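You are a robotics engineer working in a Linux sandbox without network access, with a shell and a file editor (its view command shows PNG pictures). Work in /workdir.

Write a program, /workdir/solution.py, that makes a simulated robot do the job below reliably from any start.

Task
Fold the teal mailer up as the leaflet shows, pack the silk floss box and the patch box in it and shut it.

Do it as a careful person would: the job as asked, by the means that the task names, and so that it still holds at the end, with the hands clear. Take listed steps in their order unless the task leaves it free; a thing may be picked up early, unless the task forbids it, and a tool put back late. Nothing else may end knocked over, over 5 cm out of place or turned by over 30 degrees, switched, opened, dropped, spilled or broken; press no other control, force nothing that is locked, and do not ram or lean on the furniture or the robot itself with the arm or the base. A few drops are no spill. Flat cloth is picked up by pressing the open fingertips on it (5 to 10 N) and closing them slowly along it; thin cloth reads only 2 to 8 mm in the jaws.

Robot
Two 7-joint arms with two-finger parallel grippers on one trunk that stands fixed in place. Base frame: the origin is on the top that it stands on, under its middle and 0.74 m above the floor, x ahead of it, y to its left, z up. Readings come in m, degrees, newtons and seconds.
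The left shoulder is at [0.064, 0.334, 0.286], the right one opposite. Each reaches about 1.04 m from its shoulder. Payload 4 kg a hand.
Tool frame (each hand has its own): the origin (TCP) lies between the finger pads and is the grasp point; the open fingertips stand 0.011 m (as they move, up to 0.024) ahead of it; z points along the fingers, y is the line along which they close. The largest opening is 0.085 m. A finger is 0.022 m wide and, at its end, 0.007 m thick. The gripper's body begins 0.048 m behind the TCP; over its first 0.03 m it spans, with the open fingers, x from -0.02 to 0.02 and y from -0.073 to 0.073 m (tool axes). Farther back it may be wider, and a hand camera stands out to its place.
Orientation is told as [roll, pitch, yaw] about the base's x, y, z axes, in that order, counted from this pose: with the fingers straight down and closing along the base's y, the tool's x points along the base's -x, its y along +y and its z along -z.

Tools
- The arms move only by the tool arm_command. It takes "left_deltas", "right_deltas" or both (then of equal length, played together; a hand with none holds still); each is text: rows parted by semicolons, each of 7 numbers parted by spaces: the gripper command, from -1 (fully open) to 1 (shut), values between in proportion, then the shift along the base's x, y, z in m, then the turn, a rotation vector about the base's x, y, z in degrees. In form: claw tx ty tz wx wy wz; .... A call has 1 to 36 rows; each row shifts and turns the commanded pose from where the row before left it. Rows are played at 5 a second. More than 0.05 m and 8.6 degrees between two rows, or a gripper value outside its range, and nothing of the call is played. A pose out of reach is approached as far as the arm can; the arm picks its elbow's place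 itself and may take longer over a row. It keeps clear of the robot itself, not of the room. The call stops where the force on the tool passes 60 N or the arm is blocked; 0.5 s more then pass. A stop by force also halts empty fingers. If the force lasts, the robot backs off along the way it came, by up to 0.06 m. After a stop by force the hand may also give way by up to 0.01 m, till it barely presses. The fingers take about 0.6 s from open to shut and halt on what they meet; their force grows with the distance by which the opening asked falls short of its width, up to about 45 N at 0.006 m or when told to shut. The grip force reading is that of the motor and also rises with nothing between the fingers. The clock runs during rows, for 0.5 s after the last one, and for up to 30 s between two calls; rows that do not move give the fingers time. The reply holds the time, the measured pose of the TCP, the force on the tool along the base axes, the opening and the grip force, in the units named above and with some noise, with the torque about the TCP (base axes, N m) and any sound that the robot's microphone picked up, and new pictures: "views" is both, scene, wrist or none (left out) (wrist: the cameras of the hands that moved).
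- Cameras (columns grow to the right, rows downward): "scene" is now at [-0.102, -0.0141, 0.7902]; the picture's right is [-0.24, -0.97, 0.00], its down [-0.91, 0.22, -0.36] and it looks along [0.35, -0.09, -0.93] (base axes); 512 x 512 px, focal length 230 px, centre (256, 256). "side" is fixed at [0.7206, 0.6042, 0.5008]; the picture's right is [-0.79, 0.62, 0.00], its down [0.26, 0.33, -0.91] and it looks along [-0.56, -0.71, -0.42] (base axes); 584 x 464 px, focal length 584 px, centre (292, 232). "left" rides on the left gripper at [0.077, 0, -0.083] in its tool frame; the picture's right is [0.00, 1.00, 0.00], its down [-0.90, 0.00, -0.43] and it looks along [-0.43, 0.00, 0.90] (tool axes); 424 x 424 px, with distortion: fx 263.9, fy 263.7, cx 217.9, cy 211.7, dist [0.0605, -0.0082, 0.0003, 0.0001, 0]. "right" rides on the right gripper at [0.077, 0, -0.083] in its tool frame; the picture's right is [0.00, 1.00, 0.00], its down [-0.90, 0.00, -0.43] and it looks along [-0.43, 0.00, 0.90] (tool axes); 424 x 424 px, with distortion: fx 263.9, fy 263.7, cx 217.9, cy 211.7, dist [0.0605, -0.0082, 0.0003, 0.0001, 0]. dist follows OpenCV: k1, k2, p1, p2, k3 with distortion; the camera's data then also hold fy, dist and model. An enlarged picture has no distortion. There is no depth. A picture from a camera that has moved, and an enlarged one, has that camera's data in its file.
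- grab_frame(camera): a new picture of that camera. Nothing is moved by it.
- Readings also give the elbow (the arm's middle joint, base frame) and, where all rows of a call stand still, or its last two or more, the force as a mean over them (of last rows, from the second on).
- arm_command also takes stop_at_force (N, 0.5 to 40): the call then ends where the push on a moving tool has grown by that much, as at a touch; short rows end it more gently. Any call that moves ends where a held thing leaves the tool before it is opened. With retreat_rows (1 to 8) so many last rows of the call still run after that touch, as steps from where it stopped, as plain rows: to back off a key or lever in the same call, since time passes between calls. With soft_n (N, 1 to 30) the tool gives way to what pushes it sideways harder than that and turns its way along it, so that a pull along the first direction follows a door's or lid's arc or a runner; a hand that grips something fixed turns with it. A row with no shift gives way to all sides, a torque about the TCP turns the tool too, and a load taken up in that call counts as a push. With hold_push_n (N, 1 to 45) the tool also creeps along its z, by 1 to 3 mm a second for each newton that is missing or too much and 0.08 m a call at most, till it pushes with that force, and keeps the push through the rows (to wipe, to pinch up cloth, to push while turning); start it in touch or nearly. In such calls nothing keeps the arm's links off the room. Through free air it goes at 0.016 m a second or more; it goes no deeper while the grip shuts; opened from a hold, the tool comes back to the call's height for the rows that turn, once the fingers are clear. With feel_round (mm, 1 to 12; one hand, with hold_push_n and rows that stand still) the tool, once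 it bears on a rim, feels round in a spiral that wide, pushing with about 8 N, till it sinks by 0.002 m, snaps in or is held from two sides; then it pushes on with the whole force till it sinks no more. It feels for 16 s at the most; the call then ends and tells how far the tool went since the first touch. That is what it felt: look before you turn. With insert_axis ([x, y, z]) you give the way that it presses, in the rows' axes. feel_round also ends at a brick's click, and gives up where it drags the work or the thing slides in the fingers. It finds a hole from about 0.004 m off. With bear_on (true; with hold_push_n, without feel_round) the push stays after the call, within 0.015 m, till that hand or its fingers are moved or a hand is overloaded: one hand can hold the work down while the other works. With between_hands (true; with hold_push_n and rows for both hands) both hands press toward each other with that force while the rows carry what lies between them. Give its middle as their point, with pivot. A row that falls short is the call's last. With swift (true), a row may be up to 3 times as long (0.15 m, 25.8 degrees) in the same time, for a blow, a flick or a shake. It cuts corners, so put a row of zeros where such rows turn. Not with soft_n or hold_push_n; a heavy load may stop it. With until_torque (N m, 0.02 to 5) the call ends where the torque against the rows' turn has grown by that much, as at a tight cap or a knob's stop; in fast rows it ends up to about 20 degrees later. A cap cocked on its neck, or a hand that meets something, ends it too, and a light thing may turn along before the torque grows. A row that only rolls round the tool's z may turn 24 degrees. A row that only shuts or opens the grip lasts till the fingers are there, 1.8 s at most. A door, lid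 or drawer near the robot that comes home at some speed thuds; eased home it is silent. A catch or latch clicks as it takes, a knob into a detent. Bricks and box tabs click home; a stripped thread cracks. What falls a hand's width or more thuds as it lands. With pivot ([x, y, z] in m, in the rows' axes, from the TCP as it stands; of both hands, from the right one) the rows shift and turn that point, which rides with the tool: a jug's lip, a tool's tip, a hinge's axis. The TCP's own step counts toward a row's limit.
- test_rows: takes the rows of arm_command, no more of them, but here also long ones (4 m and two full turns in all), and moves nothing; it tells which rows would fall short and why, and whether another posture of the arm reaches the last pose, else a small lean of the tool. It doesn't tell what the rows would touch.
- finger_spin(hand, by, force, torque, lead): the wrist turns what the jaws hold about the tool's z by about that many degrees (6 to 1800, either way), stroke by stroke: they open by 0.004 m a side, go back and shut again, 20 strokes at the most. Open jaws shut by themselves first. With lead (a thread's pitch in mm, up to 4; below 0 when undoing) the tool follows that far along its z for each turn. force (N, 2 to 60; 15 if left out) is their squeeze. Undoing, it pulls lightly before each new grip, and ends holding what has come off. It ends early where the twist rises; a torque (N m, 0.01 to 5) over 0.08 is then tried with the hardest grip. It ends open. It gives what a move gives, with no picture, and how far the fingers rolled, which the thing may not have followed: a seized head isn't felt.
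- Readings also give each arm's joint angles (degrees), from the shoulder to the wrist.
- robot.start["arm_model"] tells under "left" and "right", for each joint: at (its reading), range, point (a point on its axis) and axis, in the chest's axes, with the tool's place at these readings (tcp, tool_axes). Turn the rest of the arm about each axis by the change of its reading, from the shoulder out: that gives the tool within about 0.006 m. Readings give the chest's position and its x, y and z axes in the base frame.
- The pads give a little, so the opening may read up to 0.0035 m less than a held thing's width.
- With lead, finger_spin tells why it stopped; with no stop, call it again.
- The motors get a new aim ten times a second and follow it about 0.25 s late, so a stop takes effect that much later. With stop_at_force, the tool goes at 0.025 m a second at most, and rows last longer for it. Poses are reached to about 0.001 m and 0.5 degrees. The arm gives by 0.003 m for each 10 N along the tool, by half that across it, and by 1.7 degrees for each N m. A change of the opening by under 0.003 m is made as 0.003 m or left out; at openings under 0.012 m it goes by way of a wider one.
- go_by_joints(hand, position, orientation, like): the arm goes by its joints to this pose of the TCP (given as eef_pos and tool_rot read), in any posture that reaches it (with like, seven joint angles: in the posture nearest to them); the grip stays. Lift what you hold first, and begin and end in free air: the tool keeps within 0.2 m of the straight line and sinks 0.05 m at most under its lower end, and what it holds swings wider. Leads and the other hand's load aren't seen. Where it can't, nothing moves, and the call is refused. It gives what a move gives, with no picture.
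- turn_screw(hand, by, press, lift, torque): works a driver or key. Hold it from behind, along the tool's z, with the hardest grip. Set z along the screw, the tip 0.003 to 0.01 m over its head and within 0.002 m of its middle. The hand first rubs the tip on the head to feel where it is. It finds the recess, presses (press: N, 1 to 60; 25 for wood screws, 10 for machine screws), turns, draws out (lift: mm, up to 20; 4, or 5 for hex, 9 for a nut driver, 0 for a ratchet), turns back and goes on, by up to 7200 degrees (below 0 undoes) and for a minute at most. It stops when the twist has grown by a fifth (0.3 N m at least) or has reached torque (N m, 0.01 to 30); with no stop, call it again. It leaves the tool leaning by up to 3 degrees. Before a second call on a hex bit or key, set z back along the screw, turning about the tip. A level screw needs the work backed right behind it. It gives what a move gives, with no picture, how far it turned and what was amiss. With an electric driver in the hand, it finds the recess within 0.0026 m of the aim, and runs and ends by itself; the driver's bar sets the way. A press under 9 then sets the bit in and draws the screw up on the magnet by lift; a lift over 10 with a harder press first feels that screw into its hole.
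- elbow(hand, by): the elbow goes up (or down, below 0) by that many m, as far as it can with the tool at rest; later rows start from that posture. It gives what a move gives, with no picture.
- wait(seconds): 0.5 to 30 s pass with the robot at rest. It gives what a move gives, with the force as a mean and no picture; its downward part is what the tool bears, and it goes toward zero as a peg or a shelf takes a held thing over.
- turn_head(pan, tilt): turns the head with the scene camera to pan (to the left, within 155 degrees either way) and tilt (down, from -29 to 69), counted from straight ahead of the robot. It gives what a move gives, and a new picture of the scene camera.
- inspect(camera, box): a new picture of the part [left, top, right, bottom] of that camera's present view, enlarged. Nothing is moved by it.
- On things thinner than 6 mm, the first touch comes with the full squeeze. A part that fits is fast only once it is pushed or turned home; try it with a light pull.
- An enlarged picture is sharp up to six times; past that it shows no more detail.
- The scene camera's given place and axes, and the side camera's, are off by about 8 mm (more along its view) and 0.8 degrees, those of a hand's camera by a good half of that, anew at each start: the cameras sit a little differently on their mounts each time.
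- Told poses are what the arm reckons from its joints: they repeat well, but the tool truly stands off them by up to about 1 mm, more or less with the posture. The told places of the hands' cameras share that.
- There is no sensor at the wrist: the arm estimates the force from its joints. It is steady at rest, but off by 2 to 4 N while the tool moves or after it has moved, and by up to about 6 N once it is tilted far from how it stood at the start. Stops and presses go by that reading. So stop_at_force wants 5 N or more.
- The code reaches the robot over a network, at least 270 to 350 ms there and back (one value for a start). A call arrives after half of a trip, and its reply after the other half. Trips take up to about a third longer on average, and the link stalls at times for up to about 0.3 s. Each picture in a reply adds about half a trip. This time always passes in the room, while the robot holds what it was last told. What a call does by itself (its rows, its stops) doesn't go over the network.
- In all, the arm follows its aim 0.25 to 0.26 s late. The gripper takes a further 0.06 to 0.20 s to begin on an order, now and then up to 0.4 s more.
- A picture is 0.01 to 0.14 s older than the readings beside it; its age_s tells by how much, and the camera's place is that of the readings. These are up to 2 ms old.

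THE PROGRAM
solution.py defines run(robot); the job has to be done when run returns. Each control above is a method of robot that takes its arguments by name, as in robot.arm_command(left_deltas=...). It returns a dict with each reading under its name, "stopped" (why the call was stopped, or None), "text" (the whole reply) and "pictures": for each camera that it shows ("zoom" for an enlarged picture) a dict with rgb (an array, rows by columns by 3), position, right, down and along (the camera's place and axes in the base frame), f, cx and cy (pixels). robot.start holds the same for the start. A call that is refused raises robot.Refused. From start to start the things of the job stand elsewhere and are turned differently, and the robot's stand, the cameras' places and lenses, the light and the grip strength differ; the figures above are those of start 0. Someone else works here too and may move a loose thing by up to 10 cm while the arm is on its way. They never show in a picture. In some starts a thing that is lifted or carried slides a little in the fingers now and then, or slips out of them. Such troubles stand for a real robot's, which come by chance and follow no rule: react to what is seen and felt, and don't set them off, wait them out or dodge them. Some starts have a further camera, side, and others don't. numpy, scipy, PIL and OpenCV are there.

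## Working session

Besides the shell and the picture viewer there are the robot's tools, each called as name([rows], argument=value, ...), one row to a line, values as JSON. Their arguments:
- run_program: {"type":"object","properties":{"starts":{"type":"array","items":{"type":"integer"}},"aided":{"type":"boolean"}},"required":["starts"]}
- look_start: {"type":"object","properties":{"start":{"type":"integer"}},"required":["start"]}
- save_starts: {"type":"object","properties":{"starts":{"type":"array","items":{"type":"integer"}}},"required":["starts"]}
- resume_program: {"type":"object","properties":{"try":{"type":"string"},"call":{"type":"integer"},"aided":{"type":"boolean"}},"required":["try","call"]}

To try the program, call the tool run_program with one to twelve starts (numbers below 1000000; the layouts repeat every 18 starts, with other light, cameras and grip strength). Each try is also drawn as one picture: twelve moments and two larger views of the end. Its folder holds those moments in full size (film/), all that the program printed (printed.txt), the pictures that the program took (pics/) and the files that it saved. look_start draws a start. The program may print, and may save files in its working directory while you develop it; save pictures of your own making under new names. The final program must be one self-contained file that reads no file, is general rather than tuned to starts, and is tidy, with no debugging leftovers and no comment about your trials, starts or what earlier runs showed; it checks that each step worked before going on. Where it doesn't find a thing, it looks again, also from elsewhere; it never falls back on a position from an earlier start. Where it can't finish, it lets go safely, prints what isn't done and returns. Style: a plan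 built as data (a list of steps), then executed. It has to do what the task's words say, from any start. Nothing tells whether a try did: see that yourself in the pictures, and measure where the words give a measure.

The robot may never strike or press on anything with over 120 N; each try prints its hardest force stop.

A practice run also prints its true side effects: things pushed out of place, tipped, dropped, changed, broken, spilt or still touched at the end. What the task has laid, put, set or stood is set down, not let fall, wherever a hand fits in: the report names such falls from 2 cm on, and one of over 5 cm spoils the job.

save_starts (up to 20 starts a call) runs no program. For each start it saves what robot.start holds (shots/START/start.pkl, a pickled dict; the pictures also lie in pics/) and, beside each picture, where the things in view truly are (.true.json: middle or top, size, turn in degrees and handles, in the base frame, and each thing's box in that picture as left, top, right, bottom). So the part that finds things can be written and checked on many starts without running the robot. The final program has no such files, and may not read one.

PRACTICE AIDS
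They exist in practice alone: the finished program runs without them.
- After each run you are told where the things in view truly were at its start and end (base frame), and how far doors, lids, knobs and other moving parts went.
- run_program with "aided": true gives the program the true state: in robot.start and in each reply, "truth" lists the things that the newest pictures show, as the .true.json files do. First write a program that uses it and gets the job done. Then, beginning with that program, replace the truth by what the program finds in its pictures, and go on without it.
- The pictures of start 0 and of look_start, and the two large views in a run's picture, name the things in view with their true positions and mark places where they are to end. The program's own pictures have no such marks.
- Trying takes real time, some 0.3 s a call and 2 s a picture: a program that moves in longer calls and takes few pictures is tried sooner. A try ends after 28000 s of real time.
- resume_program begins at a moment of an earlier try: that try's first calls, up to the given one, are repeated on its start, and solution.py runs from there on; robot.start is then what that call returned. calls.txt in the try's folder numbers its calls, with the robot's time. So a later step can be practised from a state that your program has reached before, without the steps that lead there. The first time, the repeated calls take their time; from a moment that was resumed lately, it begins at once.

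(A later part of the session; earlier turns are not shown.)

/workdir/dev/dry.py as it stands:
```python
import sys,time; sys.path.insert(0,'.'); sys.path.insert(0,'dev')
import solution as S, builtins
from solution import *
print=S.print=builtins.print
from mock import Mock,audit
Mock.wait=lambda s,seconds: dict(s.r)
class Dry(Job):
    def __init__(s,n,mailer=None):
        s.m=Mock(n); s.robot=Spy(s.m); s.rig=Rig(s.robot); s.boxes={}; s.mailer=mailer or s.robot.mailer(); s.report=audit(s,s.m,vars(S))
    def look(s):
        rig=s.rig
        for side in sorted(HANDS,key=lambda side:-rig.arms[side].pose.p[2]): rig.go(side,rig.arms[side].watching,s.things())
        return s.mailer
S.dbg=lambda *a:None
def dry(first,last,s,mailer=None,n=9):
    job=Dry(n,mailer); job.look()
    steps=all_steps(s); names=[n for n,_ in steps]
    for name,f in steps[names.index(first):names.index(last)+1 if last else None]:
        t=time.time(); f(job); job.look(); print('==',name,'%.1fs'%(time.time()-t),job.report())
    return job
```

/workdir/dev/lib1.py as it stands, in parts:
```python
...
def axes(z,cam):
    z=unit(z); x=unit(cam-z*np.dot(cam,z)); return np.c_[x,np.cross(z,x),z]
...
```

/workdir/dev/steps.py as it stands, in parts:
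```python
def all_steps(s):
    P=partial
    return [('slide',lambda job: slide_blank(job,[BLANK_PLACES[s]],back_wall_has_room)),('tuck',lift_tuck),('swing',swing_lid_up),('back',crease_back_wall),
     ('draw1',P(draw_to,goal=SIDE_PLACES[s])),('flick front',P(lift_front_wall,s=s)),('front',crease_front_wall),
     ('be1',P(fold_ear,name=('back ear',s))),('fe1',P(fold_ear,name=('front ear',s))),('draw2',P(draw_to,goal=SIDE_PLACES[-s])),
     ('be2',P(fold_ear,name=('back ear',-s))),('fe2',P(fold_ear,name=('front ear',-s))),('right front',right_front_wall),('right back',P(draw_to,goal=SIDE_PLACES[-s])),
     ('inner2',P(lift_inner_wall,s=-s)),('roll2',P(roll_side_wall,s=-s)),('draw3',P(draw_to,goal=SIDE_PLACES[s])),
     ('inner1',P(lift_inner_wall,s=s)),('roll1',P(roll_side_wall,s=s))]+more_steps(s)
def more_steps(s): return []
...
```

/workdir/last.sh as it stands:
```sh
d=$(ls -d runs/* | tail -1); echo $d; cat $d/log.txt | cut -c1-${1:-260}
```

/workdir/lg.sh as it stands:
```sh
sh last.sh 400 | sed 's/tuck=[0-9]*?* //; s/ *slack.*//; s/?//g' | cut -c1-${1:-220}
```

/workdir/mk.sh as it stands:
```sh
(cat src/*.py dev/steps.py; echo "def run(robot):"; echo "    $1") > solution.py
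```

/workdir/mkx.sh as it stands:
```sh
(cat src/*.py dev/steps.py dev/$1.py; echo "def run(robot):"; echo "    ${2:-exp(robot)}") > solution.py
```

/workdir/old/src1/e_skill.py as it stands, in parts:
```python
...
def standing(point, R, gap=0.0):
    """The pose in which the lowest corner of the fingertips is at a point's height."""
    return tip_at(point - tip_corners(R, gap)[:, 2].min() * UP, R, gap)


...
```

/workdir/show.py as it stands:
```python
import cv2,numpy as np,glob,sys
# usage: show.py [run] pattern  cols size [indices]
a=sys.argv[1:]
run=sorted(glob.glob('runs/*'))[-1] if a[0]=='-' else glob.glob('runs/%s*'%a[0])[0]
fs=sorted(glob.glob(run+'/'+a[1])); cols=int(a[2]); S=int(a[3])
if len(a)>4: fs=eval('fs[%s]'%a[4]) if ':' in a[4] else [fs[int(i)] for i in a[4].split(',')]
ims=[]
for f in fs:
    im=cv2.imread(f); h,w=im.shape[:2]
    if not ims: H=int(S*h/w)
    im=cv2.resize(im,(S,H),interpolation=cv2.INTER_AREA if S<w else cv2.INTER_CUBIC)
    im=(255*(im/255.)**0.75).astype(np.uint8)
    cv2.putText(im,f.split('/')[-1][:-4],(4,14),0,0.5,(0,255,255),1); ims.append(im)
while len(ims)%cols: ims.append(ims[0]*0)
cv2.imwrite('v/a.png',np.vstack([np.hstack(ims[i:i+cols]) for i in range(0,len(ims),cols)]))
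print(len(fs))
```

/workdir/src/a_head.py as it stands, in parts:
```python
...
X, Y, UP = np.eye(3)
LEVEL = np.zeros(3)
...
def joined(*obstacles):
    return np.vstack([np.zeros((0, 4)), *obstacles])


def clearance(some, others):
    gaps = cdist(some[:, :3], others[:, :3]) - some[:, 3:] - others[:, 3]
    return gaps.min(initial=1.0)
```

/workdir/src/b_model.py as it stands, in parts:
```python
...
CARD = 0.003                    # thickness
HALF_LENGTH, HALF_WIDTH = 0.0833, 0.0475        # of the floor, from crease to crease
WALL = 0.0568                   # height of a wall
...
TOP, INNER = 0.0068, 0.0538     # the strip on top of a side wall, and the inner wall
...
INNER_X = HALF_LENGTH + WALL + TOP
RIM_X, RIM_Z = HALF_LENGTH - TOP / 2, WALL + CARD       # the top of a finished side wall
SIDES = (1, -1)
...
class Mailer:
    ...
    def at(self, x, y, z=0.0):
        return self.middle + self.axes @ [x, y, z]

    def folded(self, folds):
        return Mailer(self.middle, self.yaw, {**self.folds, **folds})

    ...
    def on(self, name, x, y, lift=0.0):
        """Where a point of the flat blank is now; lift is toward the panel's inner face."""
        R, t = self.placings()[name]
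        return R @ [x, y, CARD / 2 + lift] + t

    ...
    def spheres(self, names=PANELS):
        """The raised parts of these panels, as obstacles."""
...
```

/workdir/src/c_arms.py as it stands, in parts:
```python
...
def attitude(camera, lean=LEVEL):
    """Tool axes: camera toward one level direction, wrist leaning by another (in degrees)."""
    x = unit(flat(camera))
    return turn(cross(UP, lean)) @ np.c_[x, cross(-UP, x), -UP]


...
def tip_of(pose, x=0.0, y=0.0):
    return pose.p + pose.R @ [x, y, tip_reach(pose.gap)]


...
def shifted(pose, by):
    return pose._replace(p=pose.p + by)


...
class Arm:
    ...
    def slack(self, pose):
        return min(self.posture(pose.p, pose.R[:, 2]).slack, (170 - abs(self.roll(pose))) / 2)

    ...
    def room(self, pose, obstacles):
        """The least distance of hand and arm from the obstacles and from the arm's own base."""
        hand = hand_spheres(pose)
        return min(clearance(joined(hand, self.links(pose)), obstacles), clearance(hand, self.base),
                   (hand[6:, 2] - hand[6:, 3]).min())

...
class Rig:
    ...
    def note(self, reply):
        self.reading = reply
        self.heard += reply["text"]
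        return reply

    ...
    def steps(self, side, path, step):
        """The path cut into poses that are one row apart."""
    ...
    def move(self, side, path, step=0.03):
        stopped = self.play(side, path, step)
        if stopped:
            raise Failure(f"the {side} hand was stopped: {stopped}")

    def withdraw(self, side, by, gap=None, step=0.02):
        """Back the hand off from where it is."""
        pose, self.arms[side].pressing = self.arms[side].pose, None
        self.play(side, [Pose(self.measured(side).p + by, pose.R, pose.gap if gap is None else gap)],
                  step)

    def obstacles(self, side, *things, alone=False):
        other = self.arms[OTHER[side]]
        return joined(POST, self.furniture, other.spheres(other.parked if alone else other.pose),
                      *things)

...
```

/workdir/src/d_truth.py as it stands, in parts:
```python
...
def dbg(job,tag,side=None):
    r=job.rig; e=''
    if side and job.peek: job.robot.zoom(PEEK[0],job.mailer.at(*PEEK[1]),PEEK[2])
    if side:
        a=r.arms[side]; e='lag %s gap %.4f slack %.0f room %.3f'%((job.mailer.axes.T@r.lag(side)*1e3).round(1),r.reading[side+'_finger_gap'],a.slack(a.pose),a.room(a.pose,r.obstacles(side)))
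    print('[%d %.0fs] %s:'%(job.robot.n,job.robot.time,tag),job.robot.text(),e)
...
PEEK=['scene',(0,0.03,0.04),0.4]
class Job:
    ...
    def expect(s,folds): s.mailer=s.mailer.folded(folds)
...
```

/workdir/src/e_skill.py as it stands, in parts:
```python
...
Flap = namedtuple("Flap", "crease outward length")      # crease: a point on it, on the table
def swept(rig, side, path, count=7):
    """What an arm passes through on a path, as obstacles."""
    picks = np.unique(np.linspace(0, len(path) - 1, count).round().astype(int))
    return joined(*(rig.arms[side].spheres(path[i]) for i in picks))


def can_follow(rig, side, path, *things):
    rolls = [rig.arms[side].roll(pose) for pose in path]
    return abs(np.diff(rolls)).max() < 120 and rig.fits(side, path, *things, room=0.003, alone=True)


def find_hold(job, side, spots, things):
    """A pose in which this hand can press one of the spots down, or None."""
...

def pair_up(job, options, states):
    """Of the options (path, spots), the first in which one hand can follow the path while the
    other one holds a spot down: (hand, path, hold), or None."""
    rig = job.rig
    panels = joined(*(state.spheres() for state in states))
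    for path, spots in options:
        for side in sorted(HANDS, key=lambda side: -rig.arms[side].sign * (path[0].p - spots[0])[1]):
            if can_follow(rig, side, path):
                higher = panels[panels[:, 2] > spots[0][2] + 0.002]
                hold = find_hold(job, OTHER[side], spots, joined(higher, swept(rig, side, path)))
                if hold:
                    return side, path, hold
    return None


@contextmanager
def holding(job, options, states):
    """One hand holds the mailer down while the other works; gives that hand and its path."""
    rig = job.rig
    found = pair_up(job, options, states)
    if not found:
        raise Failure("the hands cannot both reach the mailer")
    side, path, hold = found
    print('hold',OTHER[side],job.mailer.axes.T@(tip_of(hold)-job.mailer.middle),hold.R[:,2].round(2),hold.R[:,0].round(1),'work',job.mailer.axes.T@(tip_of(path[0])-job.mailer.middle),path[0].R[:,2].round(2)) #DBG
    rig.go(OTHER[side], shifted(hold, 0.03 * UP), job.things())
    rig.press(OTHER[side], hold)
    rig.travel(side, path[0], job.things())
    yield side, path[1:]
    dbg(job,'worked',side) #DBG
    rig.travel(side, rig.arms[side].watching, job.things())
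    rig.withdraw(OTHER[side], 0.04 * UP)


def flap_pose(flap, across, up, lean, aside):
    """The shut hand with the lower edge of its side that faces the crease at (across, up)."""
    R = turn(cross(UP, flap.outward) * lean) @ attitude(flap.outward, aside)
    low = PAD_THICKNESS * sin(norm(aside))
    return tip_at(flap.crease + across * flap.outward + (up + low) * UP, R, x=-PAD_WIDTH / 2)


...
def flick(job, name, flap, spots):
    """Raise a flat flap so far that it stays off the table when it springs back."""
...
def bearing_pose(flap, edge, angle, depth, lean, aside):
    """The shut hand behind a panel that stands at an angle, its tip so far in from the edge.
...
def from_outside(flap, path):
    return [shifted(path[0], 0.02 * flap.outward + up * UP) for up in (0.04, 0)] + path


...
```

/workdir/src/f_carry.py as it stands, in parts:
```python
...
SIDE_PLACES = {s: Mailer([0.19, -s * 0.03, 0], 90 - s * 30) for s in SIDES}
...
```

View /workdir/v/a.png

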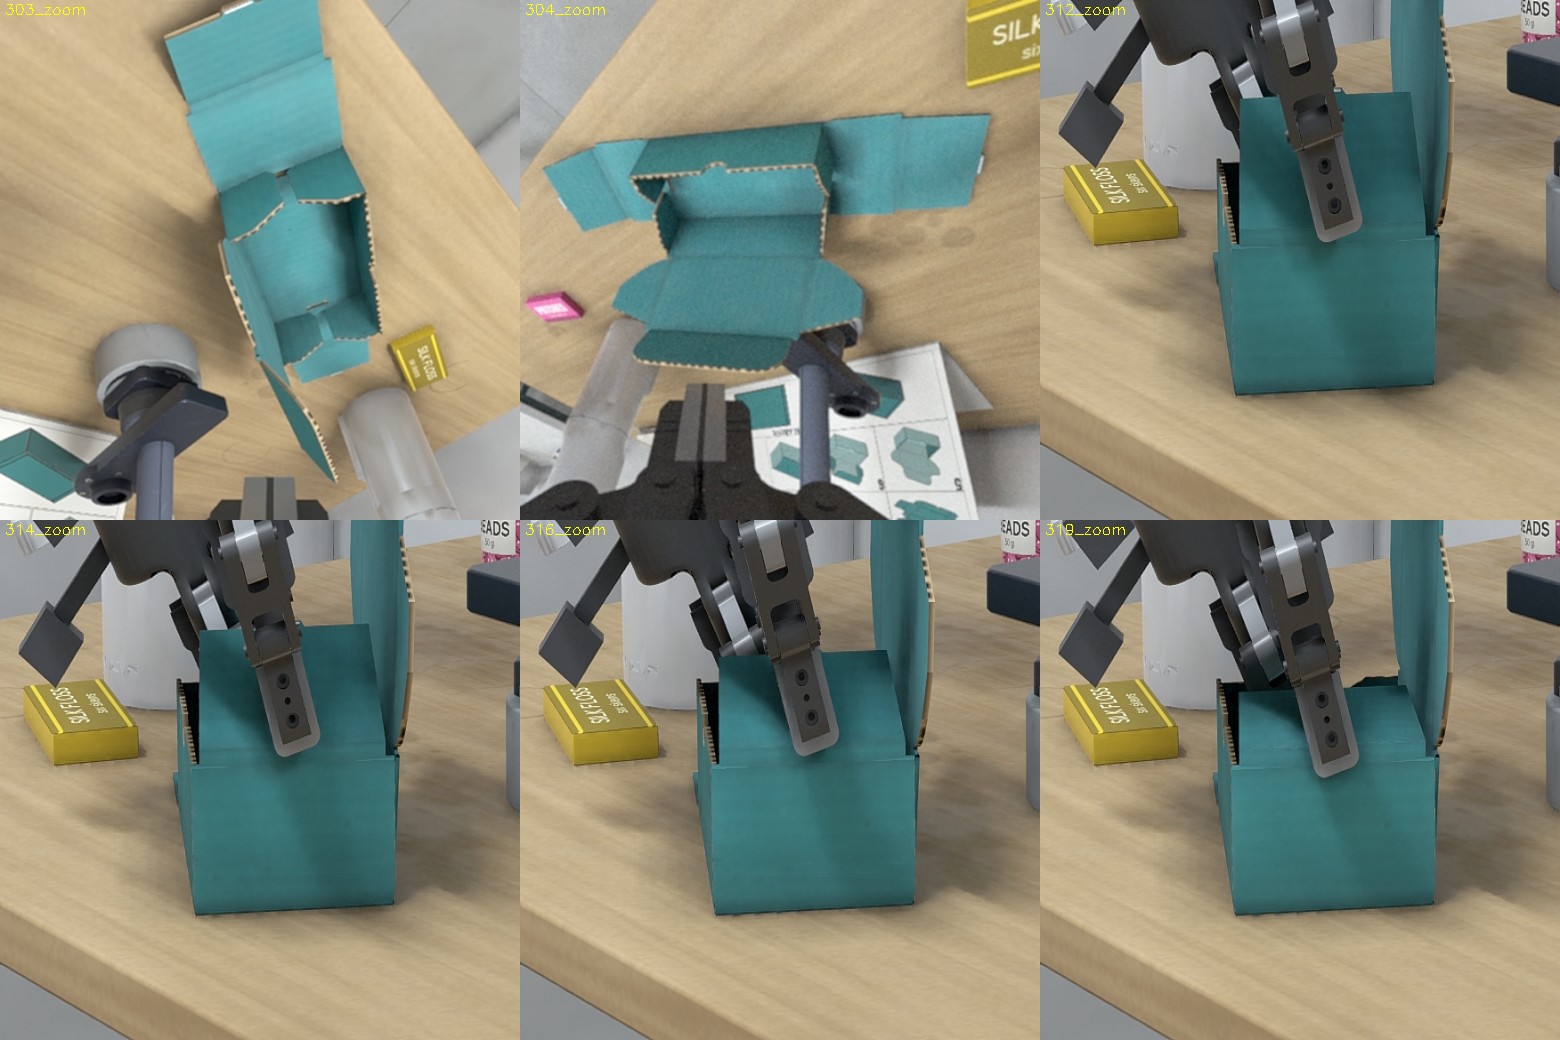

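```bash
cd /workdir; cp src/h_side.py old/h_side_067.py
python3 - <<'E'
import re
s=open('src/e_skill.py').read()
s=s.replace('''def pair_up(job, options, states):
    """Of the options (path, spots), the first in which one hand can follow the path while the
    other one holds a spot down: (hand, path, hold), or None."""''','''def pair_up(job, options, states, *spared):
    """Of the options (path, spots), the first in which one hand can follow the path while the
    other one holds a spot down: (hand, path, hold), or None.

    The holding hand keeps off the mailer in all its states, the working one off what is spared."""''')
s=s.replace("            if can_follow(rig, side, path):\n                higher","            if can_follow(rig, side, path, *spared):\n                higher")
s=s.replace("def holding(job, options, states):","def holding(job, options, states, *spared):").replace("found = pair_up(job, options, states)","found = pair_up(job, options, states, *spared)")
open('src/e_skill.py','w').write(s)
s=open('dev/steps.py').read()
s=s.replace("('roll2',","('strip2',P(crease_strip,s=-s)),('roll2',").replace("('roll1',","('strip1',P(crease_strip,s=s)),('roll1',")
open('dev/steps.py','w').write(s)
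E
cat > src/h_side.py <<'E'
# ---------------------------------------------------------------- the side walls

LID_PARTS = ("lid", "tuck", ("wing", 1), ("wing", -1))


def side_folds(s, outer, top, inner):
    return {("outer", s): outer, ("top", s): top, ("inner", s): inner}


def lift_inner_wall(job, s):
    mailer, y = job.mailer, -0.022
    flick(job, ("inner", s),
          Flap(mailer.at(s * (INNER_X - TOP / 2), y), s * mailer.x, INNER + TOP / 2),
          [mailer.at(s * x, y, CARD) for x in (0.12, 0.11, 0.10)])


def holding_far_end(job, s, paths):
    """Hold the mailer by the floor, or by the other side wall once that stands."""
    mailer = job.mailer
    spots = [mailer.at(-s * x, y, CARD) for x in (0.055, 0.045) for y in (0, -0.015)]
    if mailer.folds["outer", -s] > 80:
        spots = [mailer.at(-s * RIM_X, y, RIM_Z) for y in (0, -0.015)]
    return holding(job, ((path, spots) for path in paths),
                   [mailer, mailer.folded(side_folds(s, 90, 50, 40))], mailer.spheres(LID_PARTS))


def strip_path(mailer, s, y, aside):
    """The shut fingertips raise the side wall and wipe over its top."""
    flap, bent = Flap(mailer.at(s * HALF_LENGTH, y), s * mailer.x, WALL), mailer.folds["inner", s]
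    path = []
    for outer, give, depth in ((0, 0, 0.013), (10, 8, 0.018), (25, 15, 0.018), (40, 15, 0.02),
                               (55, 10, 0.03)):
        folds = side_folds(s, outer, give / 3, bent + give)
        edge = mailer.folded(folds).on(("inner", s), s * (INNER_X + INNER), y, -CARD / 2)
        path.append(bearing_pose(flap, np.array([(edge - flap.crease) @ flap.outward, edge[2]]),
                                 sum(folds.values()), depth, 30, aside))
    return from_outside(flap, path) + [
        flap_pose(flap, x - HALF_LENGTH, z, lean, aside) for x, z, lean in (
            (0.118, 0.063, 15), (0.100, 0.068, 5), (0.083, 0.069, 0), (0.074, 0.067, 0),
            (0.067, 0.062, 0), (0.063, 0.055, 0))]


def crease_strip(job, s):
    """Crease the strip on top of a side wall; else the inner wall's crease would take all the bend."""
    rig, mailer = job.rig, job.mailer
    paths = (strip_path(mailer, s, y, -aside * mailer.y)
             for aside in (10, 18, 26) for y in (-0.01, -0.02))
    with holding_far_end(job, s, paths) as (side, path):
        rig.move(side, path[:-4], 0.012)
        dbg(job,'raised',side) #DBG
        for pose in path[-4:]:
            rig.move(side, [pose], 0.004)
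            dbg(job,'wipe',side) #DBG
        rig.note(rig.robot.wait(seconds=15))
        dbg(job,'held',side) #DBG
        rig.move(side, [path[-4], shifted(path[-6], 0.02 * s * mailer.x)], 0.012)
        job.expect(side_folds(s, 50, 55, 28))


def astride(mailer, s, R, x, z, gap):
    return standing(mailer.at(s * x, 0, z), R, gap)


def roll_path(mailer, s, aside):
    """The inner finger wipes the inner wall over and down while the outer one backs the wall."""
    R = attitude(-mailer.y, aside)
    return [astride(mailer, s, R, *place) for place in (
        (0.16, 0.11, 0.03), (0.155, 0.064, 0.03), (0.13, 0.064, 0.03), (0.10, 0.069, 0.03),
        (0.080, 0.068, 0.03), (0.072, 0.058, 0.03), (0.072, 0.04, 0.03), (0.072, 0.016, 0.03),
        (0.076, 0.016, 0.022), (0.079, 0.016, 0.016), (0.081, 0.008, 0.0125),
        (0.086, 0.006, 0.0125))]


def roll_side_wall(job, s):
    """Roll the inner wall over the ears and push its tab into the floor."""
    rig, mailer = job.rig, job.mailer
    paths = (roll_path(mailer, s, -aside * mailer.y) for aside in (16, 22, 12))
    with holding_far_end(job, s, paths) as (side, path):
        R = path[0].R
        rig.move(side, path[:3], 0.012)
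        dbg(job,'raised',side) #DBG
        for pose in path[3:]:
            rig.move(side, [pose], 0.004)
            dbg(job,'roll',side) #DBG
        rig.withdraw(side, LEVEL, 0.03)
        rig.withdraw(side, 0.07 * UP)
        dbg(job,'open',side) #DBG
        rig.move(side, [astride(mailer, s, R, 0.079, 0.075, 0)] * 2)
        rig.move(side, [astride(mailer, s, R, 0.079, 0.050, 0)] * 2, 0.004)
        dbg(job,'pressed',side) #DBG
        rig.withdraw(side, 0.04 * UP)
        job.expect({(name, s): 90 for name in ("outer", "top", "inner", "front ear", "back ear")})


E
cat > dev/w.py <<'E'
from dry import *
F={'back':87,'tuck':25,'front':90,('inner',1):26,**{(e,s):86 for e in('front ear','back ear') for s in SIDES}}
dry('strip2','roll1',-1,SIDE_PLACES[1].folded(F))
E
sh mk.sh "go(robot,'strip2','roll2',s=-1,folds={'back':87,'tuck':25,'front':90,('inner',1):26,**{(e,s):86 for e in('front ear','back ear') for s in SIDES}})"; python3 dev/w.py
```

```text
hold right [-0.0453  0.0104  0.0065] [-0.27  0.14 -0.95] [ 0.8 -0.5 -0.3] work [ 0.2189 -0.01    0.0478] [-0.4  -0.34 -0.85]
== strip2 0.7s {'slack': ((8.6), 'right', 4, (0.165, -0.067, 0.021)), 'room': (0.008, 'left', 10, (0.239, 0.027, 0.08))}Traceback (most recent call last):
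  File "/workdir/dev/w.py", line 3, in <module>
    dry('strip2','roll1',-1,SIDE_PLACES[1].folded(F))
    ~~~^^^^^^^^^^^^^^^^^^^^^^^^^^^^^^^^^^^^^^^^^^^^^^
  File "/workdir/dev/dry.py", line 19, in dry
    t=time.time(); f(job); job.look(); print('==',name,'%.1fs'%(time.time()-t),job.report())
                   ~^^^^^
  File "/workdir/solution.py", line 1249, in roll_side_wall
    with holding_far_end(job, s, paths) as (side, path):
         ~~~~~~~~~~~~~~~^^^^^^^^^^^^^^^
    return next(self.gen)
  File "/workdir/solution.py", line 857, in holding
    raise Failure("the hands cannot both reach the mailer")
solution.Failure: the hands cannot both reach the mailer
```

```bash
cd /workdir; cat > dev/w.py <<'E'
from dry import *
F={'back':87,'tuck':25,'front':90,**side_folds(1,50,55,28),**{(e,s):86 for e in('front ear','back ear') for s in SIDES}}
m=SIDE_PLACES[1].folded(F); job=Dry(9,m); job.look(); rig=job.rig; arm=rig.arms['left']
for aside in (8,12,16,22):
    path=roll_path(m,1,-aside*m.y)
    print(aside,[(round(arm.slack(p)),round(1000*arm.room(p,rig.obstacles('left',alone=True))),round(1000*arm.room(p,m.spheres(LID_PARTS)))) for p in path])
E
python3 dev/w.py
```

```text
8 [(26, 180, 47), (23, 134, 41), (24, 134, 38), (26, 139, 20), (28, 135, 4), (28, 128, -5), (26, 110, -3), (21, 86, 5), (21, 87, 6), (21, 87, 7), (20, 79, 8), (19, 77, 7)]
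12 [(29, 180, 48), (27, 134, 45), (28, 134, 42), (30, 139, 25), (32, 138, 11), (32, 128, 3), (31, 110, 5), (27, 86, 13), (27, 86, 14), (27, 86, 15), (26, 78, 17), (25, 76, 17)]
16 [(33, 176, 49), (31, 130, 48), (32, 130, 42), (34, 135, 31), (35, 134, 18), (35, 124, 12), (35, 106, 13), (33, 82, 21), (33, 83, 22), (33, 83, 22), (31, 75, 26), (31, 73, 27)]
22 [(38, 166, 50), (36, 120, 50), (37, 120, 43), (39, 125, 41), (41, 124, 31), (41, 114, 26), (40, 96, 26), (40, 72, 34), (40, 72, 34), (39, 72, 35), (39, 64, 38), (39, 62, 40)]
```

```bash
cd /workdir; cat >> dev/w.py <<'E'
s=1
spots = [m.at(-s * x, y, CARD) for x in (0.055, 0.045) for y in (0, -0.015)]
for aside in (12,16,22):
  path=roll_path(m,1,-aside*m.y)
  for states in ([m],[m,m.folded(side_folds(s, 90, 50, 40))]):
    panels = joined(*(state.spheres() for state in states))
    higher = panels[panels[:, 2] > spots[0][2] + 0.002]
    h=find_hold(job,'right',spots,joined(higher,swept(rig,'left',path)))
    print(aside,len(states),h and (m.axes.T@(tip_of(h)-m.middle),m.axes.T@h.R[:,2],m.axes.T@h.R[:,0],rig.arms['right'].room(h,higher),rig.arms['right'].room(h,swept(rig,'left',path))))
print(find_hold(job,'right',spots,higher))
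for p in path: print(round(1000*clearance(rig.arms['left'].spheres(p),rig.arms['right'].spheres(find_hold(job,'right',spots,higher)))))
E
python3 dev/w.py | tail -24
```

```text
12 [(29, 180, 48), (27, 134, 45), (28, 134, 42), (30, 139, 25), (32, 138, 11), (32, 128, 3), (31, 110, 5), (27, 86, 13), (27, 86, 14), (27, 86, 15), (26, 78, 17), (25, 76, 17)]
16 [(33, 176, 49), (31, 130, 48), (32, 130, 42), (34, 135, 31), (35, 134, 18), (35, 124, 12), (35, 106, 13), (33, 82, 21), (33, 83, 22), (33, 83, 22), (31, 75, 26), (31, 73, 27)]
22 [(38, 166, 50), (36, 120, 50), (37, 120, 43), (39, 125, 41), (41, 124, 31), (41, 114, 26), (40, 96, 26), (40, 72, 34), (40, 72, 34), (39, 72, 35), (39, 64, 38), (39, 62, 40)]
12 1 None
12 2 None
16 1 None
16 2 None
22 1 None
22 2 None
Pose(p=array([ 0.1751, -0.0729,  0.0289]), R=array([[ 0.8529, -0.4924, -0.1736],
       [-0.5   , -0.866 ,  0.    ],
       [-0.1504,  0.0868, -0.9848]]), gap=0.0)
74
71
49
21
3
-3
-11
-13
-10
-7
-5
-1
```

```bash
cd /workdir; python3 - <<'E'
s=open('src/h_side.py').read()
s=s.replace('''def holding_far_end(job, s, paths):
    """Hold the mailer by the floor, or by the other side wall once that stands."""
    mailer = job.mailer
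    spots = [mailer.at(-s * x, y, CARD) for x in (0.055, 0.045) for y in (0, -0.015)]''','''def holding_far_end(job, s, paths, distances):
    """Hold the mailer down so far beyond its middle, or by the other side wall once that stands."""
    mailer = job.mailer
    spots = [mailer.at(-s * x, y, CARD) for x in distances for y in (0, -0.015)]''')
s=s.replace('''    with holding_far_end(job, s, paths) as (side, path):
        rig.move(side, path[:-4]''','''    with holding_far_end(job, s, paths, (0.055, 0.045)) as (side, path):
        rig.move(side, path[:-4]''').replace('''    with holding_far_end(job, s, paths) as''','''    with holding_far_end(job, s, paths, (0.11, 0.125)) as''')
open('src/h_side.py','w').write(s)
E
cat > dev/w.py <<'E'
from dry import *
F={'back':87,'tuck':25,'front':90,('inner',1):26,**{(e,s):86 for e in('front ear','back ear') for s in SIDES}}
dry('strip2','roll1',-1,SIDE_PLACES[1].folded(F))
E
sh mk.sh "go(robot,'strip2','roll2',s=-1,folds={'back':87,'tuck':25,'front':90,('inner',1):26,**{(e,s):86 for e in('front ear','back ear') for s in SIDES}})"; python3 dev/w.py
```

```text
hold right [-0.0453  0.0104  0.0065] [-0.27  0.14 -0.95] [ 0.8 -0.5 -0.3] work [ 0.2189 -0.01    0.0478] [-0.4  -0.34 -0.85]
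== strip2 0.7s {'slack': ((8.6), 'right', 4, (0.165, -0.067, 0.021)), 'room': (0.008, 'left', 10, (0.239, 0.027, 0.08))}
hold right [-0.1354  0.0036  0.0072] [-0.44  0.   -0.9 ] [-0.4 -0.9  0.2] work [0.16  0.    0.113] [-0.24  0.14 -0.96]
== roll2 0.5s {'slack': ((6.1), 'right', 18, (0.13, -0.145, 0.02)), 'room': (0.024, 'left', 24, (0.232, 0.029, 0.042))}
draw right 0 0.059
== draw3 0.2s {'slack': ((25.0), 'right', 38, (0.156, -0.011, 0.19)), 'room': (0.029, 'right', 41, (0.194, 0.032, 0.232))}
hold left [-0.1163 -0.018   0.0057] [-0.35 -0.27 -0.9 ] [-0.5  0.9 -0.1] work [-0.2237 -0.022   0.03  ] [ 0.  0. -1.]
== inner1 0.4s {'slack': ((2.8), 'right', 47, (0.321, -0.153, 0.022)), 'room': (0.011, 'right', 47, (0.311, -0.135, 0.022))}
hold left [ 0.0878 -0.0111  0.0627] [-0.41 -0.14 -0.9 ] [-0.5  0.9  0.1] work [-0.2197 -0.01    0.0475] [-0.51  0.26 -0.82]
== strip1 0.2s {'slack': ((9.9), 'left', 54, (0.166, 0.115, 0.075)), 'room': (0.021, 'right', 60, (0.242, -0.025, 0.08))}
hold left [ 0.0736 -0.011   0.0625] [-0.35 -0.27 -0.9 ] [-0.5  0.9 -0.1] work [-0.16   -0.      0.1141] [-0.32 -0.19 -0.93]
== roll1 0.2s {'slack': ((4.6), 'left', 68, (0.171, 0.106, 0.075)), 'room': (0.032, 'right', 72, (0.234, -0.028, 0.084))}
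```

resume_program(try="065_start9", call=251, aided=true)

```text
start 9: the program ran to its end; ended at 639 s after 67 calls; force stops 0; side effects: none; picture: runs/068_start9/film.png
truly, at the start (base frame, m): teal mailer middle [0.107, 0.148, 0.002], turned -175.0 degrees; silk floss box middle [0.166, -0.272, 0.008], turned -117.0 degrees; teal mailer inside top [0.107, 0.144, 0.003], turned -175.0 degrees; patch box middle [0.184, 0.39, 0.008], turned -107.0 degrees; teal mailer left inner wall middle [0.281, 0.162, 0.002], turned to -0.0 degrees (shut 90.0, open 0.0); teal mailer left wall top middle [0.25, 0.159, 0.002], turned to -0.0 degrees (shut 90.0, open 0.0); teal mailer left back ear middle [0.213, 0.082, 0.002], turned to 0.0 degrees (shut 90.0, open 0.0); teal mailer left outer wall middle [0.219, 0.157, 0.002], turned to -0.0 degrees (shut 90.0, open 0.0); teal mailer left lid wing middle [0.211, 0.006, 0.002], turned to 0.0 degrees (shut 90.0, open 0.0); teal mailer left front ear middle [0.201, 0.23, 0.002], turned to -0.0 degrees (shut 90.0, open 0.0); teal mailer back wall middle [0.113, 0.072, 0.002], turned to -0.0 degrees (shut 90.0, open 0.0)
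truly, at the end (base frame, m): teal mailer middle [0.188, -0.032, 0.002], turned 60.0 degrees; silk floss box middle [0.16, -0.281, 0.008], turned -110.0 degrees; teal mailer inside top [0.185, -0.03, 0.003], turned 60.0 degrees; patch box middle [0.184, 0.39, 0.008], turned -107.0 degrees; teal mailer right lid wing middle [0.181, 0.079, 0.103], turned to 0.4 degrees (shut 90.0, open 0.0); teal mailer tuck flap middle [0.135, -0.001, 0.173], turned to 24.7 degrees (shut 90.0, open 0.0); teal mailer right inner wall middle [0.262, 0.095, 0.04], turned to 78.8 degrees (shut 90.0, open 0.0); teal mailer left lid wing middle [0.088, -0.081, 0.103], turned to 1.1 degrees (shut 90.0, open 0.0); teal mailer lid middle [0.134, 0.0, 0.103], turned to 1.1 degrees (shut 90.0, open 0.0); teal mailer left front ear middle [0.17, -0.117, 0.028], turned to 81.4 degrees (shut 90.0, open 0.0); teal mailer front wall middle [0.229, -0.056, 0.03], turned to 90.0 degrees (shut 90.0, open 0.0); teal mailer right back ear middle [0.204, 0.061, 0.031], turned to 66.9 degrees (shut 90.0, open 0.0); teal mailer right wall top middle [0.26, 0.092, 0.012], turned to 0.6 degrees (shut 90.0, open 0.0); teal mailer right front ear middle [0.252, 0.025, 0.028], turned to 86.3 degrees (shut 90.0, open 0.0); teal mailer right outer wall middle [0.244, 0.064, 0.006], turned to 9.6 degrees (shut 90.0, open 0.0); teal mailer left back ear middle [0.12, -0.086, 0.031], turned to 85.3 degrees (shut 90.0, open 0.0)
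truly, parts that move: teal mailer left inner wall turns from 90 (shut) to 0 (open) degrees: -0 at the start, -0 to -0 on the way, -0 at the end; teal mailer left wall top turns from 90 (shut) to 0 (open) degrees: -0 at the start, -0 to 1 on the way, 1 at the end; teal mailer left back ear turns from 90 (shut) to 0 (open) degrees: 0 at the start, 0 to 85.4 on the way, 85.3 at the end; teal mailer left outer wall turns from 90 (shut) to 0 (open) degrees: -0 at the start, -0.1 to 0.2 on the way, -0 at the end; teal mailer left lid wing turns from 90 (shut) to 0 (open) degrees: 0 at the start, 0 to 1.2 on the way, 1.1 at the end; teal mailer left front ear turns from 90 (shut) to 0 (open) degrees: -0 at the start, -0 to 81.5 on the way, 81.4 at the end; teal mailer back wall turns from 90 (shut) to 0 (open) degrees: -0 at the start, -0 to 87.4 on the way, 81.3 at the end; teal mailer right lid wing turns from 90 (shut) to 0 (open) degrees: 0.5 at the start, 0.4 to 0.5 on the way, 0.4 at the end
```

```bash
cd /workdir; sh last.sh 400 | sed 's/tuck=[0-9]*?* //; s/ *slack.*//; s/?//g' | cut -c1-200
```

```text
runs/068_start9
== strip2 7
hold right [-0.0453  0.0104  0.0065] [-0.27  0.14 -0.95] [ 0.8 -0.5 -0.3] work [ 0.2191 -0.01    0.0475] [-0.4  -0.34 -0.85]
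[13 550s] raised: front=90 back=87 fe+=91 be+=85 o+=41 t+=13 i+=89 fe-=82 be-=85 | [0.188, -0.032, 0.002] 60  lag [0.7 0.2 0.7] gap 0.0000
[15 552s] wipe: front=90 back=87 fe+=91 be+=85 o+=45 t+=11 i+=99 fe-=82 be-=85 | [0.188, -0.032, 0.002] 60  lag [ 0.2  0.1 -0.2] gap 0.0000
[17 554s] wipe: front=90 back=87 fe+=91 be+=85 o+=30 t+=8 i+=106 fe-=82 be-=85 | [0.188, -0.032, 0.002] 60  lag [-0.  -0.6 -0.1] gap 0.0000
[19 556s] wipe: front=90 back=87 fe+=91 be+=85 o+=20 i+=58 fe-=82 be-=85 | [0.188, -0.032, 0.002] 60  lag [-0.2  0.3 -0.4] gap 0.0000
[21 558s] wipe: front=90 back=87 fe+=91 be+=85 o+=20 i+=58 fe-=82 be-=85 | [0.188, -0.032, 0.002] 60  lag [-0.3 -0.2  0.3] gap 0.0000
[23 574s] held: front=90 back=87 fe+=91 be+=85 o+=20 i+=58 fe-=81 be-=85 | [0.188, -0.032, 0.002] 60  lag [-0.1 -0.3  0.4] gap 0.0000
[25 578s] worked: front=90 back=87 fe+=91 be+=85 o+=17 i+=50 fe-=81 be-=85 | [0.188, -0.032, 0.002] 60  lag [-0.4 -0.5  0. ] gap 0.0000
[31 584s] done: front=90 back=87 fe+=91 be+=85 o+=17 i+=50 fe-=81 be-=85 | [0.188, -0.032, 0.002] 60  
== roll2 31
hold right [-0.1354  0.0036  0.0072] [-0.44  0.   -0.9 ] [-0.4 -0.9  0.2] work [0.16  0.    0.113] [-0.24  0.14 -0.96]
[37 600s] raised: front=90 back=87 fe+=91 be+=85 o+=32 t+=5 i+=86 fe-=81 be-=85 | [0.188, -0.032, 0.002] 60  lag [0.3 0.4 0.1] gap 0.0300
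[39 603s] roll: front=90 back=87 fe+=91 be+=85 o+=39 t+=7 i+=99 fe-=81 be-=85 | [0.188, -0.032, 0.002] 60  lag [-0.   0.1  0.5] gap 0.0300
[41 605s] roll: front=90 back=87 fe+=91 be+=85 o+=37 t+=9 i+=114 fe-=81 be-=85 | [0.188, -0.032, 0.002] 60  lag [-0.1  0.3  0.6] gap 0.0300
[43 608s] roll: front=90 back=87 fe+=91 be+=82 o+=34 t+=9 i+=116 fe-=81 be-=85 | [0.188, -0.032, 0.002] 60  lag [ 3.1  0.5 14.2] gap 0.0321
[45 610s] roll: front=90 back=87 fe+=91 be+=75 t+=8 i+=148 fe-=81 be-=85 | [0.188, -0.032, 0.002] 60  lag [-0.4 -0.1  1. ] gap 0.0308
[47 612s] roll: front=90 back=87 fe+=91 be+=68 o+=10 i+=79 fe-=81 be-=85 | [0.188, -0.032, 0.002] 60  lag [-0.1  0.4  0.5] gap 0.0208
[49 614s] roll: front=90 back=87 fe+=91 be+=67 o+=10 i+=79 fe-=81 be-=85 | [0.188, -0.032, 0.002] 60  lag [-0.2  0.1  0.4] gap 0.0159
[51 616s] roll: front=90 back=87 fe+=91 be+=66 o+=10 i+=79 fe-=81 be-=85 | [0.188, -0.032, 0.002] 60  lag [0.3 0.6 0.7] gap 0.0127
[53 618s] roll: front=90 back=87 fe+=88 be+=61 o+=10 i+=79 fe-=81 be-=85 | [0.188, -0.032, 0.002] 60  lag [-0.5  0.4  0.5] gap 0.0127
[56 621s] open: front=90 back=87 fe+=86 be+=67 o+=10 i+=79 fe-=81 be-=85 | [0.188, -0.032, 0.002] 60  lag [0.3 0.2 0.5] gap 0.0297
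[59 625s] pressed: front=90 back=87 fe+=86 be+=67 o+=10 i+=79 fe-=81 be-=85 | [0.188, -0.032, 0.002] 60  lag [0.3 0.4 0.6] gap 0.0000
[61 627s] worked: front=90 back=87 fe+=86 be+=67 o+=10 i+=79 fe-=81 be-=85 | [0.188, -0.032, 0.002] 60  lag [ 0.8 -0.1  0.6] gap 0.0000
[67 638s] done: front=90 back=81 fe+=86 be+=67 o+=10 i+=79 fe-=81 be-=85 | [0.188, -0.032, 0.002] 60  
```

```bash
cd /workdir; cat > dev/x1.py <<'E'
def exp(robot):
    job=Job(robot); job.expect({'back':87,'tuck':25,'front':90,('inner',1):26,**{(e,s):86 for e in('front ear','back ear') for s in SIDES}}); mailer=job.look(); rig=job.rig; s=1
    PEEK[:]='scene',(0.13,0,0.05),0.25
    paths = (strip_path(mailer, s, y, -aside * mailer.y) for aside in (10, 18, 26) for y in (-0.01, -0.02))
    with holding_far_end(job, s, paths, (0.055, 0.045)) as (side, path):
        for pose in path[:9]:
            rig.move(side, [pose], 0.012)
            dbg(job,str((mailer.axes.T@(tip_of(pose,x=-0.011)-mailer.middle)).round(3)),side)
E
sh mkx.sh x1
```

```text
(no output)
```

resume_program(try="065_start9", call=251, aided=true)

```text
start 9: the program ran to its end; ended at 566 s after 32 calls; force stops 0; side effects: none; picture: runs/069_start9/film.png
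truly, at the start (base frame, m): teal mailer middle [0.107, 0.148, 0.002], turned -175.0 degrees; silk floss box middle [0.166, -0.272, 0.008], turned -117.0 degrees; teal mailer inside top [0.107, 0.144, 0.003], turned -175.0 degrees; patch box middle [0.184, 0.39, 0.008], turned -107.0 degrees; teal mailer left inner wall middle [0.281, 0.162, 0.002], turned to -0.0 degrees (shut 90.0, open 0.0); teal mailer left wall top middle [0.25, 0.159, 0.002], turned to -0.0 degrees (shut 90.0, open 0.0); teal mailer left back ear middle [0.213, 0.082, 0.002], turned to 0.0 degrees (shut 90.0, open 0.0); teal mailer left outer wall middle [0.219, 0.157, 0.002], turned to -0.0 degrees (shut 90.0, open 0.0); teal mailer left lid wing middle [0.211, 0.006, 0.002], turned to 0.0 degrees (shut 90.0, open 0.0); teal mailer left front ear middle [0.201, 0.23, 0.002], turned to -0.0 degrees (shut 90.0, open 0.0); teal mailer back wall middle [0.113, 0.072, 0.002], turned to -0.0 degrees (shut 90.0, open 0.0)
truly, at the end (base frame, m): teal mailer middle [0.188, -0.032, 0.002], turned 60.0 degrees; silk floss box middle [0.16, -0.281, 0.008], turned -110.0 degrees; teal mailer inside top [0.185, -0.03, 0.003], turned 60.0 degrees; patch box middle [0.184, 0.39, 0.008], turned -107.0 degrees; teal mailer left back ear middle [0.122, -0.088, 0.029], turned to 85.4 degrees (shut 90.0, open 0.0); teal mailer left front ear middle [0.17, -0.117, 0.028], turned to 81.4 degrees (shut 90.0, open 0.0); teal mailer lid middle [0.144, -0.006, 0.104], turned to 1.3 degrees (shut 90.0, open 0.0); teal mailer back wall middle [0.146, -0.007, 0.03], turned to 87.4 degrees (shut 90.0, open 0.0); teal mailer left lid wing middle [0.098, -0.086, 0.104], turned to 1.1 degrees (shut 90.0, open 0.0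); teal mailer front wall middle [0.229, -0.056, 0.03], turned to 90.0 degrees (shut 90.0, open 0.0); teal mailer left outer wall middle [0.132, -0.129, 0.002], turned to 0.2 degrees (shut 90.0, open 0.0); teal mailer tuck flap middle [0.151, -0.011, 0.173], turned to 24.7 degrees (shut 90.0, open 0.0); teal mailer left wall top middle [0.116, -0.156, 0.002], turned to 1.0 degrees (shut 90.0, open 0.0); teal mailer right front ear middle [0.251, 0.023, 0.028], turned to 91.1 degrees (shut 90.0, open 0.0); teal mailer right back ear middle [0.205, 0.053, 0.029], turned to 85.3 degrees (shut 90.0, open 0.0); teal mailer left inner wall middle [0.1, -0.183, 0.002], turned to -0.0 degrees (shut 90.0, open 0.0)
truly, parts that move: teal mailer left inner wall turns from 90 (shut) to 0 (open) degrees: -0 at the start, -0 to -0 on the way, -0 at the end; teal mailer left wall top turns from 90 (shut) to 0 (open) degrees: -0 at the start, -0 to 1 on the way, 1 at the end; teal mailer left back ear turns from 90 (shut) to 0 (open) degrees: 0 at the start, 0 to 85.4 on the way, 85.4 at the end; teal mailer left outer wall turns from 90 (shut) to 0 (open) degrees: -0 at the start, -0 to 0.2 on the way, 0.2 at the end; teal mailer left lid wing turns from 90 (shut) to 0 (open) degrees: 0 at the start, 0 to 1.2 on the way, 1.1 at the end; teal mailer left front ear turns from 90 (shut) to 0 (open) degrees: -0 at the start, -0 to 81.5 on the way, 81.4 at the end; teal mailer back wall turns from 90 (shut) to 0 (open) degrees: -0 at the start, -0 to 87.4 on the way, 87.4 at the end; teal mailer right lid wing turns from 90 (shut) to 0 (open) degrees: 0.5 at the start, 0.5 to 0.5 on the way, 0.5 at the end
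```

```bash
cd /workdir; sh last.sh 400 | sed 's/tuck=[0-9]*?* //; s/ *slack.*//; s/?//g' | cut -c1-200; python3 show.py - 'pics/*zoom.png' 5 320 -10:
```

```text
runs/069_start9
hold right [-0.0453  0.0104  0.0065] [-0.27  0.14 -0.95] [ 0.8 -0.5 -0.3] work [ 0.2191 -0.01    0.0475] [-0.4  -0.34 -0.85]
[13 547s] [ 0.21  -0.01   0.013]: front=90 back=87 fe+=91 be+=85 i+=26 fe-=82 be-=85 | [0.188, -0.032, 0.002] 60  lag [-0.2  0.2 -0.1] gap 0.0000
[15 548s] [ 0.19  -0.01   0.013]: front=90 back=87 fe+=91 be+=85 i+=26 fe-=82 be-=85 | [0.188, -0.032, 0.002] 60  lag [ 0.   0.1 -0.3] gap 0.0000
[17 550s] [ 0.175 -0.01   0.036]: front=90 back=87 fe+=91 be+=85 o+=7 t+=5 i+=37 fe-=82 be-=85 | [0.188, -0.032, 0.002] 60  lag [ 0.4 -0.3 -0.4] gap 0.0000
[19 552s] [ 0.154 -0.01   0.063]: front=90 back=87 fe+=91 be+=85 o+=22 t+=8 i+=43 fe-=82 be-=85 | [0.188, -0.032, 0.002] 60  lag [0.2 0.4 0.2] gap 0.0000
[21 554s] [ 0.136 -0.01   0.077]: front=90 back=87 fe+=91 be+=85 o+=34 t+=10 i+=47 fe-=82 be-=85 | [0.188, -0.032, 0.002] 60  lag [-0.1  0.   0. ] gap 0.0000
[23 556s] [ 0.119 -0.01   0.078]: front=90 back=87 fe+=91 be+=85 o+=38 t+=13 i+=60 fe-=82 be-=85 | [0.188, -0.032, 0.002] 60  lag [ 0.1 -0.2  0.1] gap 0.0000
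[25 558s] [ 0.118 -0.01   0.064]: front=90 back=87 fe+=91 be+=85 o+=27 t+=12 i+=85 fe-=82 be-=85 | [0.188, -0.032, 0.002] 60  lag [1.3 0.  0.2] gap 0.0000
[27 559s] [ 0.1   -0.01   0.069]: front=90 back=87 fe+=91 be+=85 o+=40 t+=11 i+=91 fe-=81 be-=85 | [0.188, -0.032, 0.002] 60  lag [ 0.4 -0.6  0.2] gap 0.0000
[29 561s] [ 0.083 -0.01   0.07 ]: front=90 back=87 fe+=91 be+=85 o+=42 t+=10 i+=101 fe-=81 be-=85 | [0.188, -0.032, 0.002] 60  lag [ 0.  -0.   0.7] gap 0.0000
[30 561s] worked: front=90 back=87 fe+=91 be+=85 o+=42 t+=10 i+=101 fe-=81 be-=85 | [0.188, -0.032, 0.002] 60  lag [ 0.  -0.   0.7] gap 0.0000
10
```

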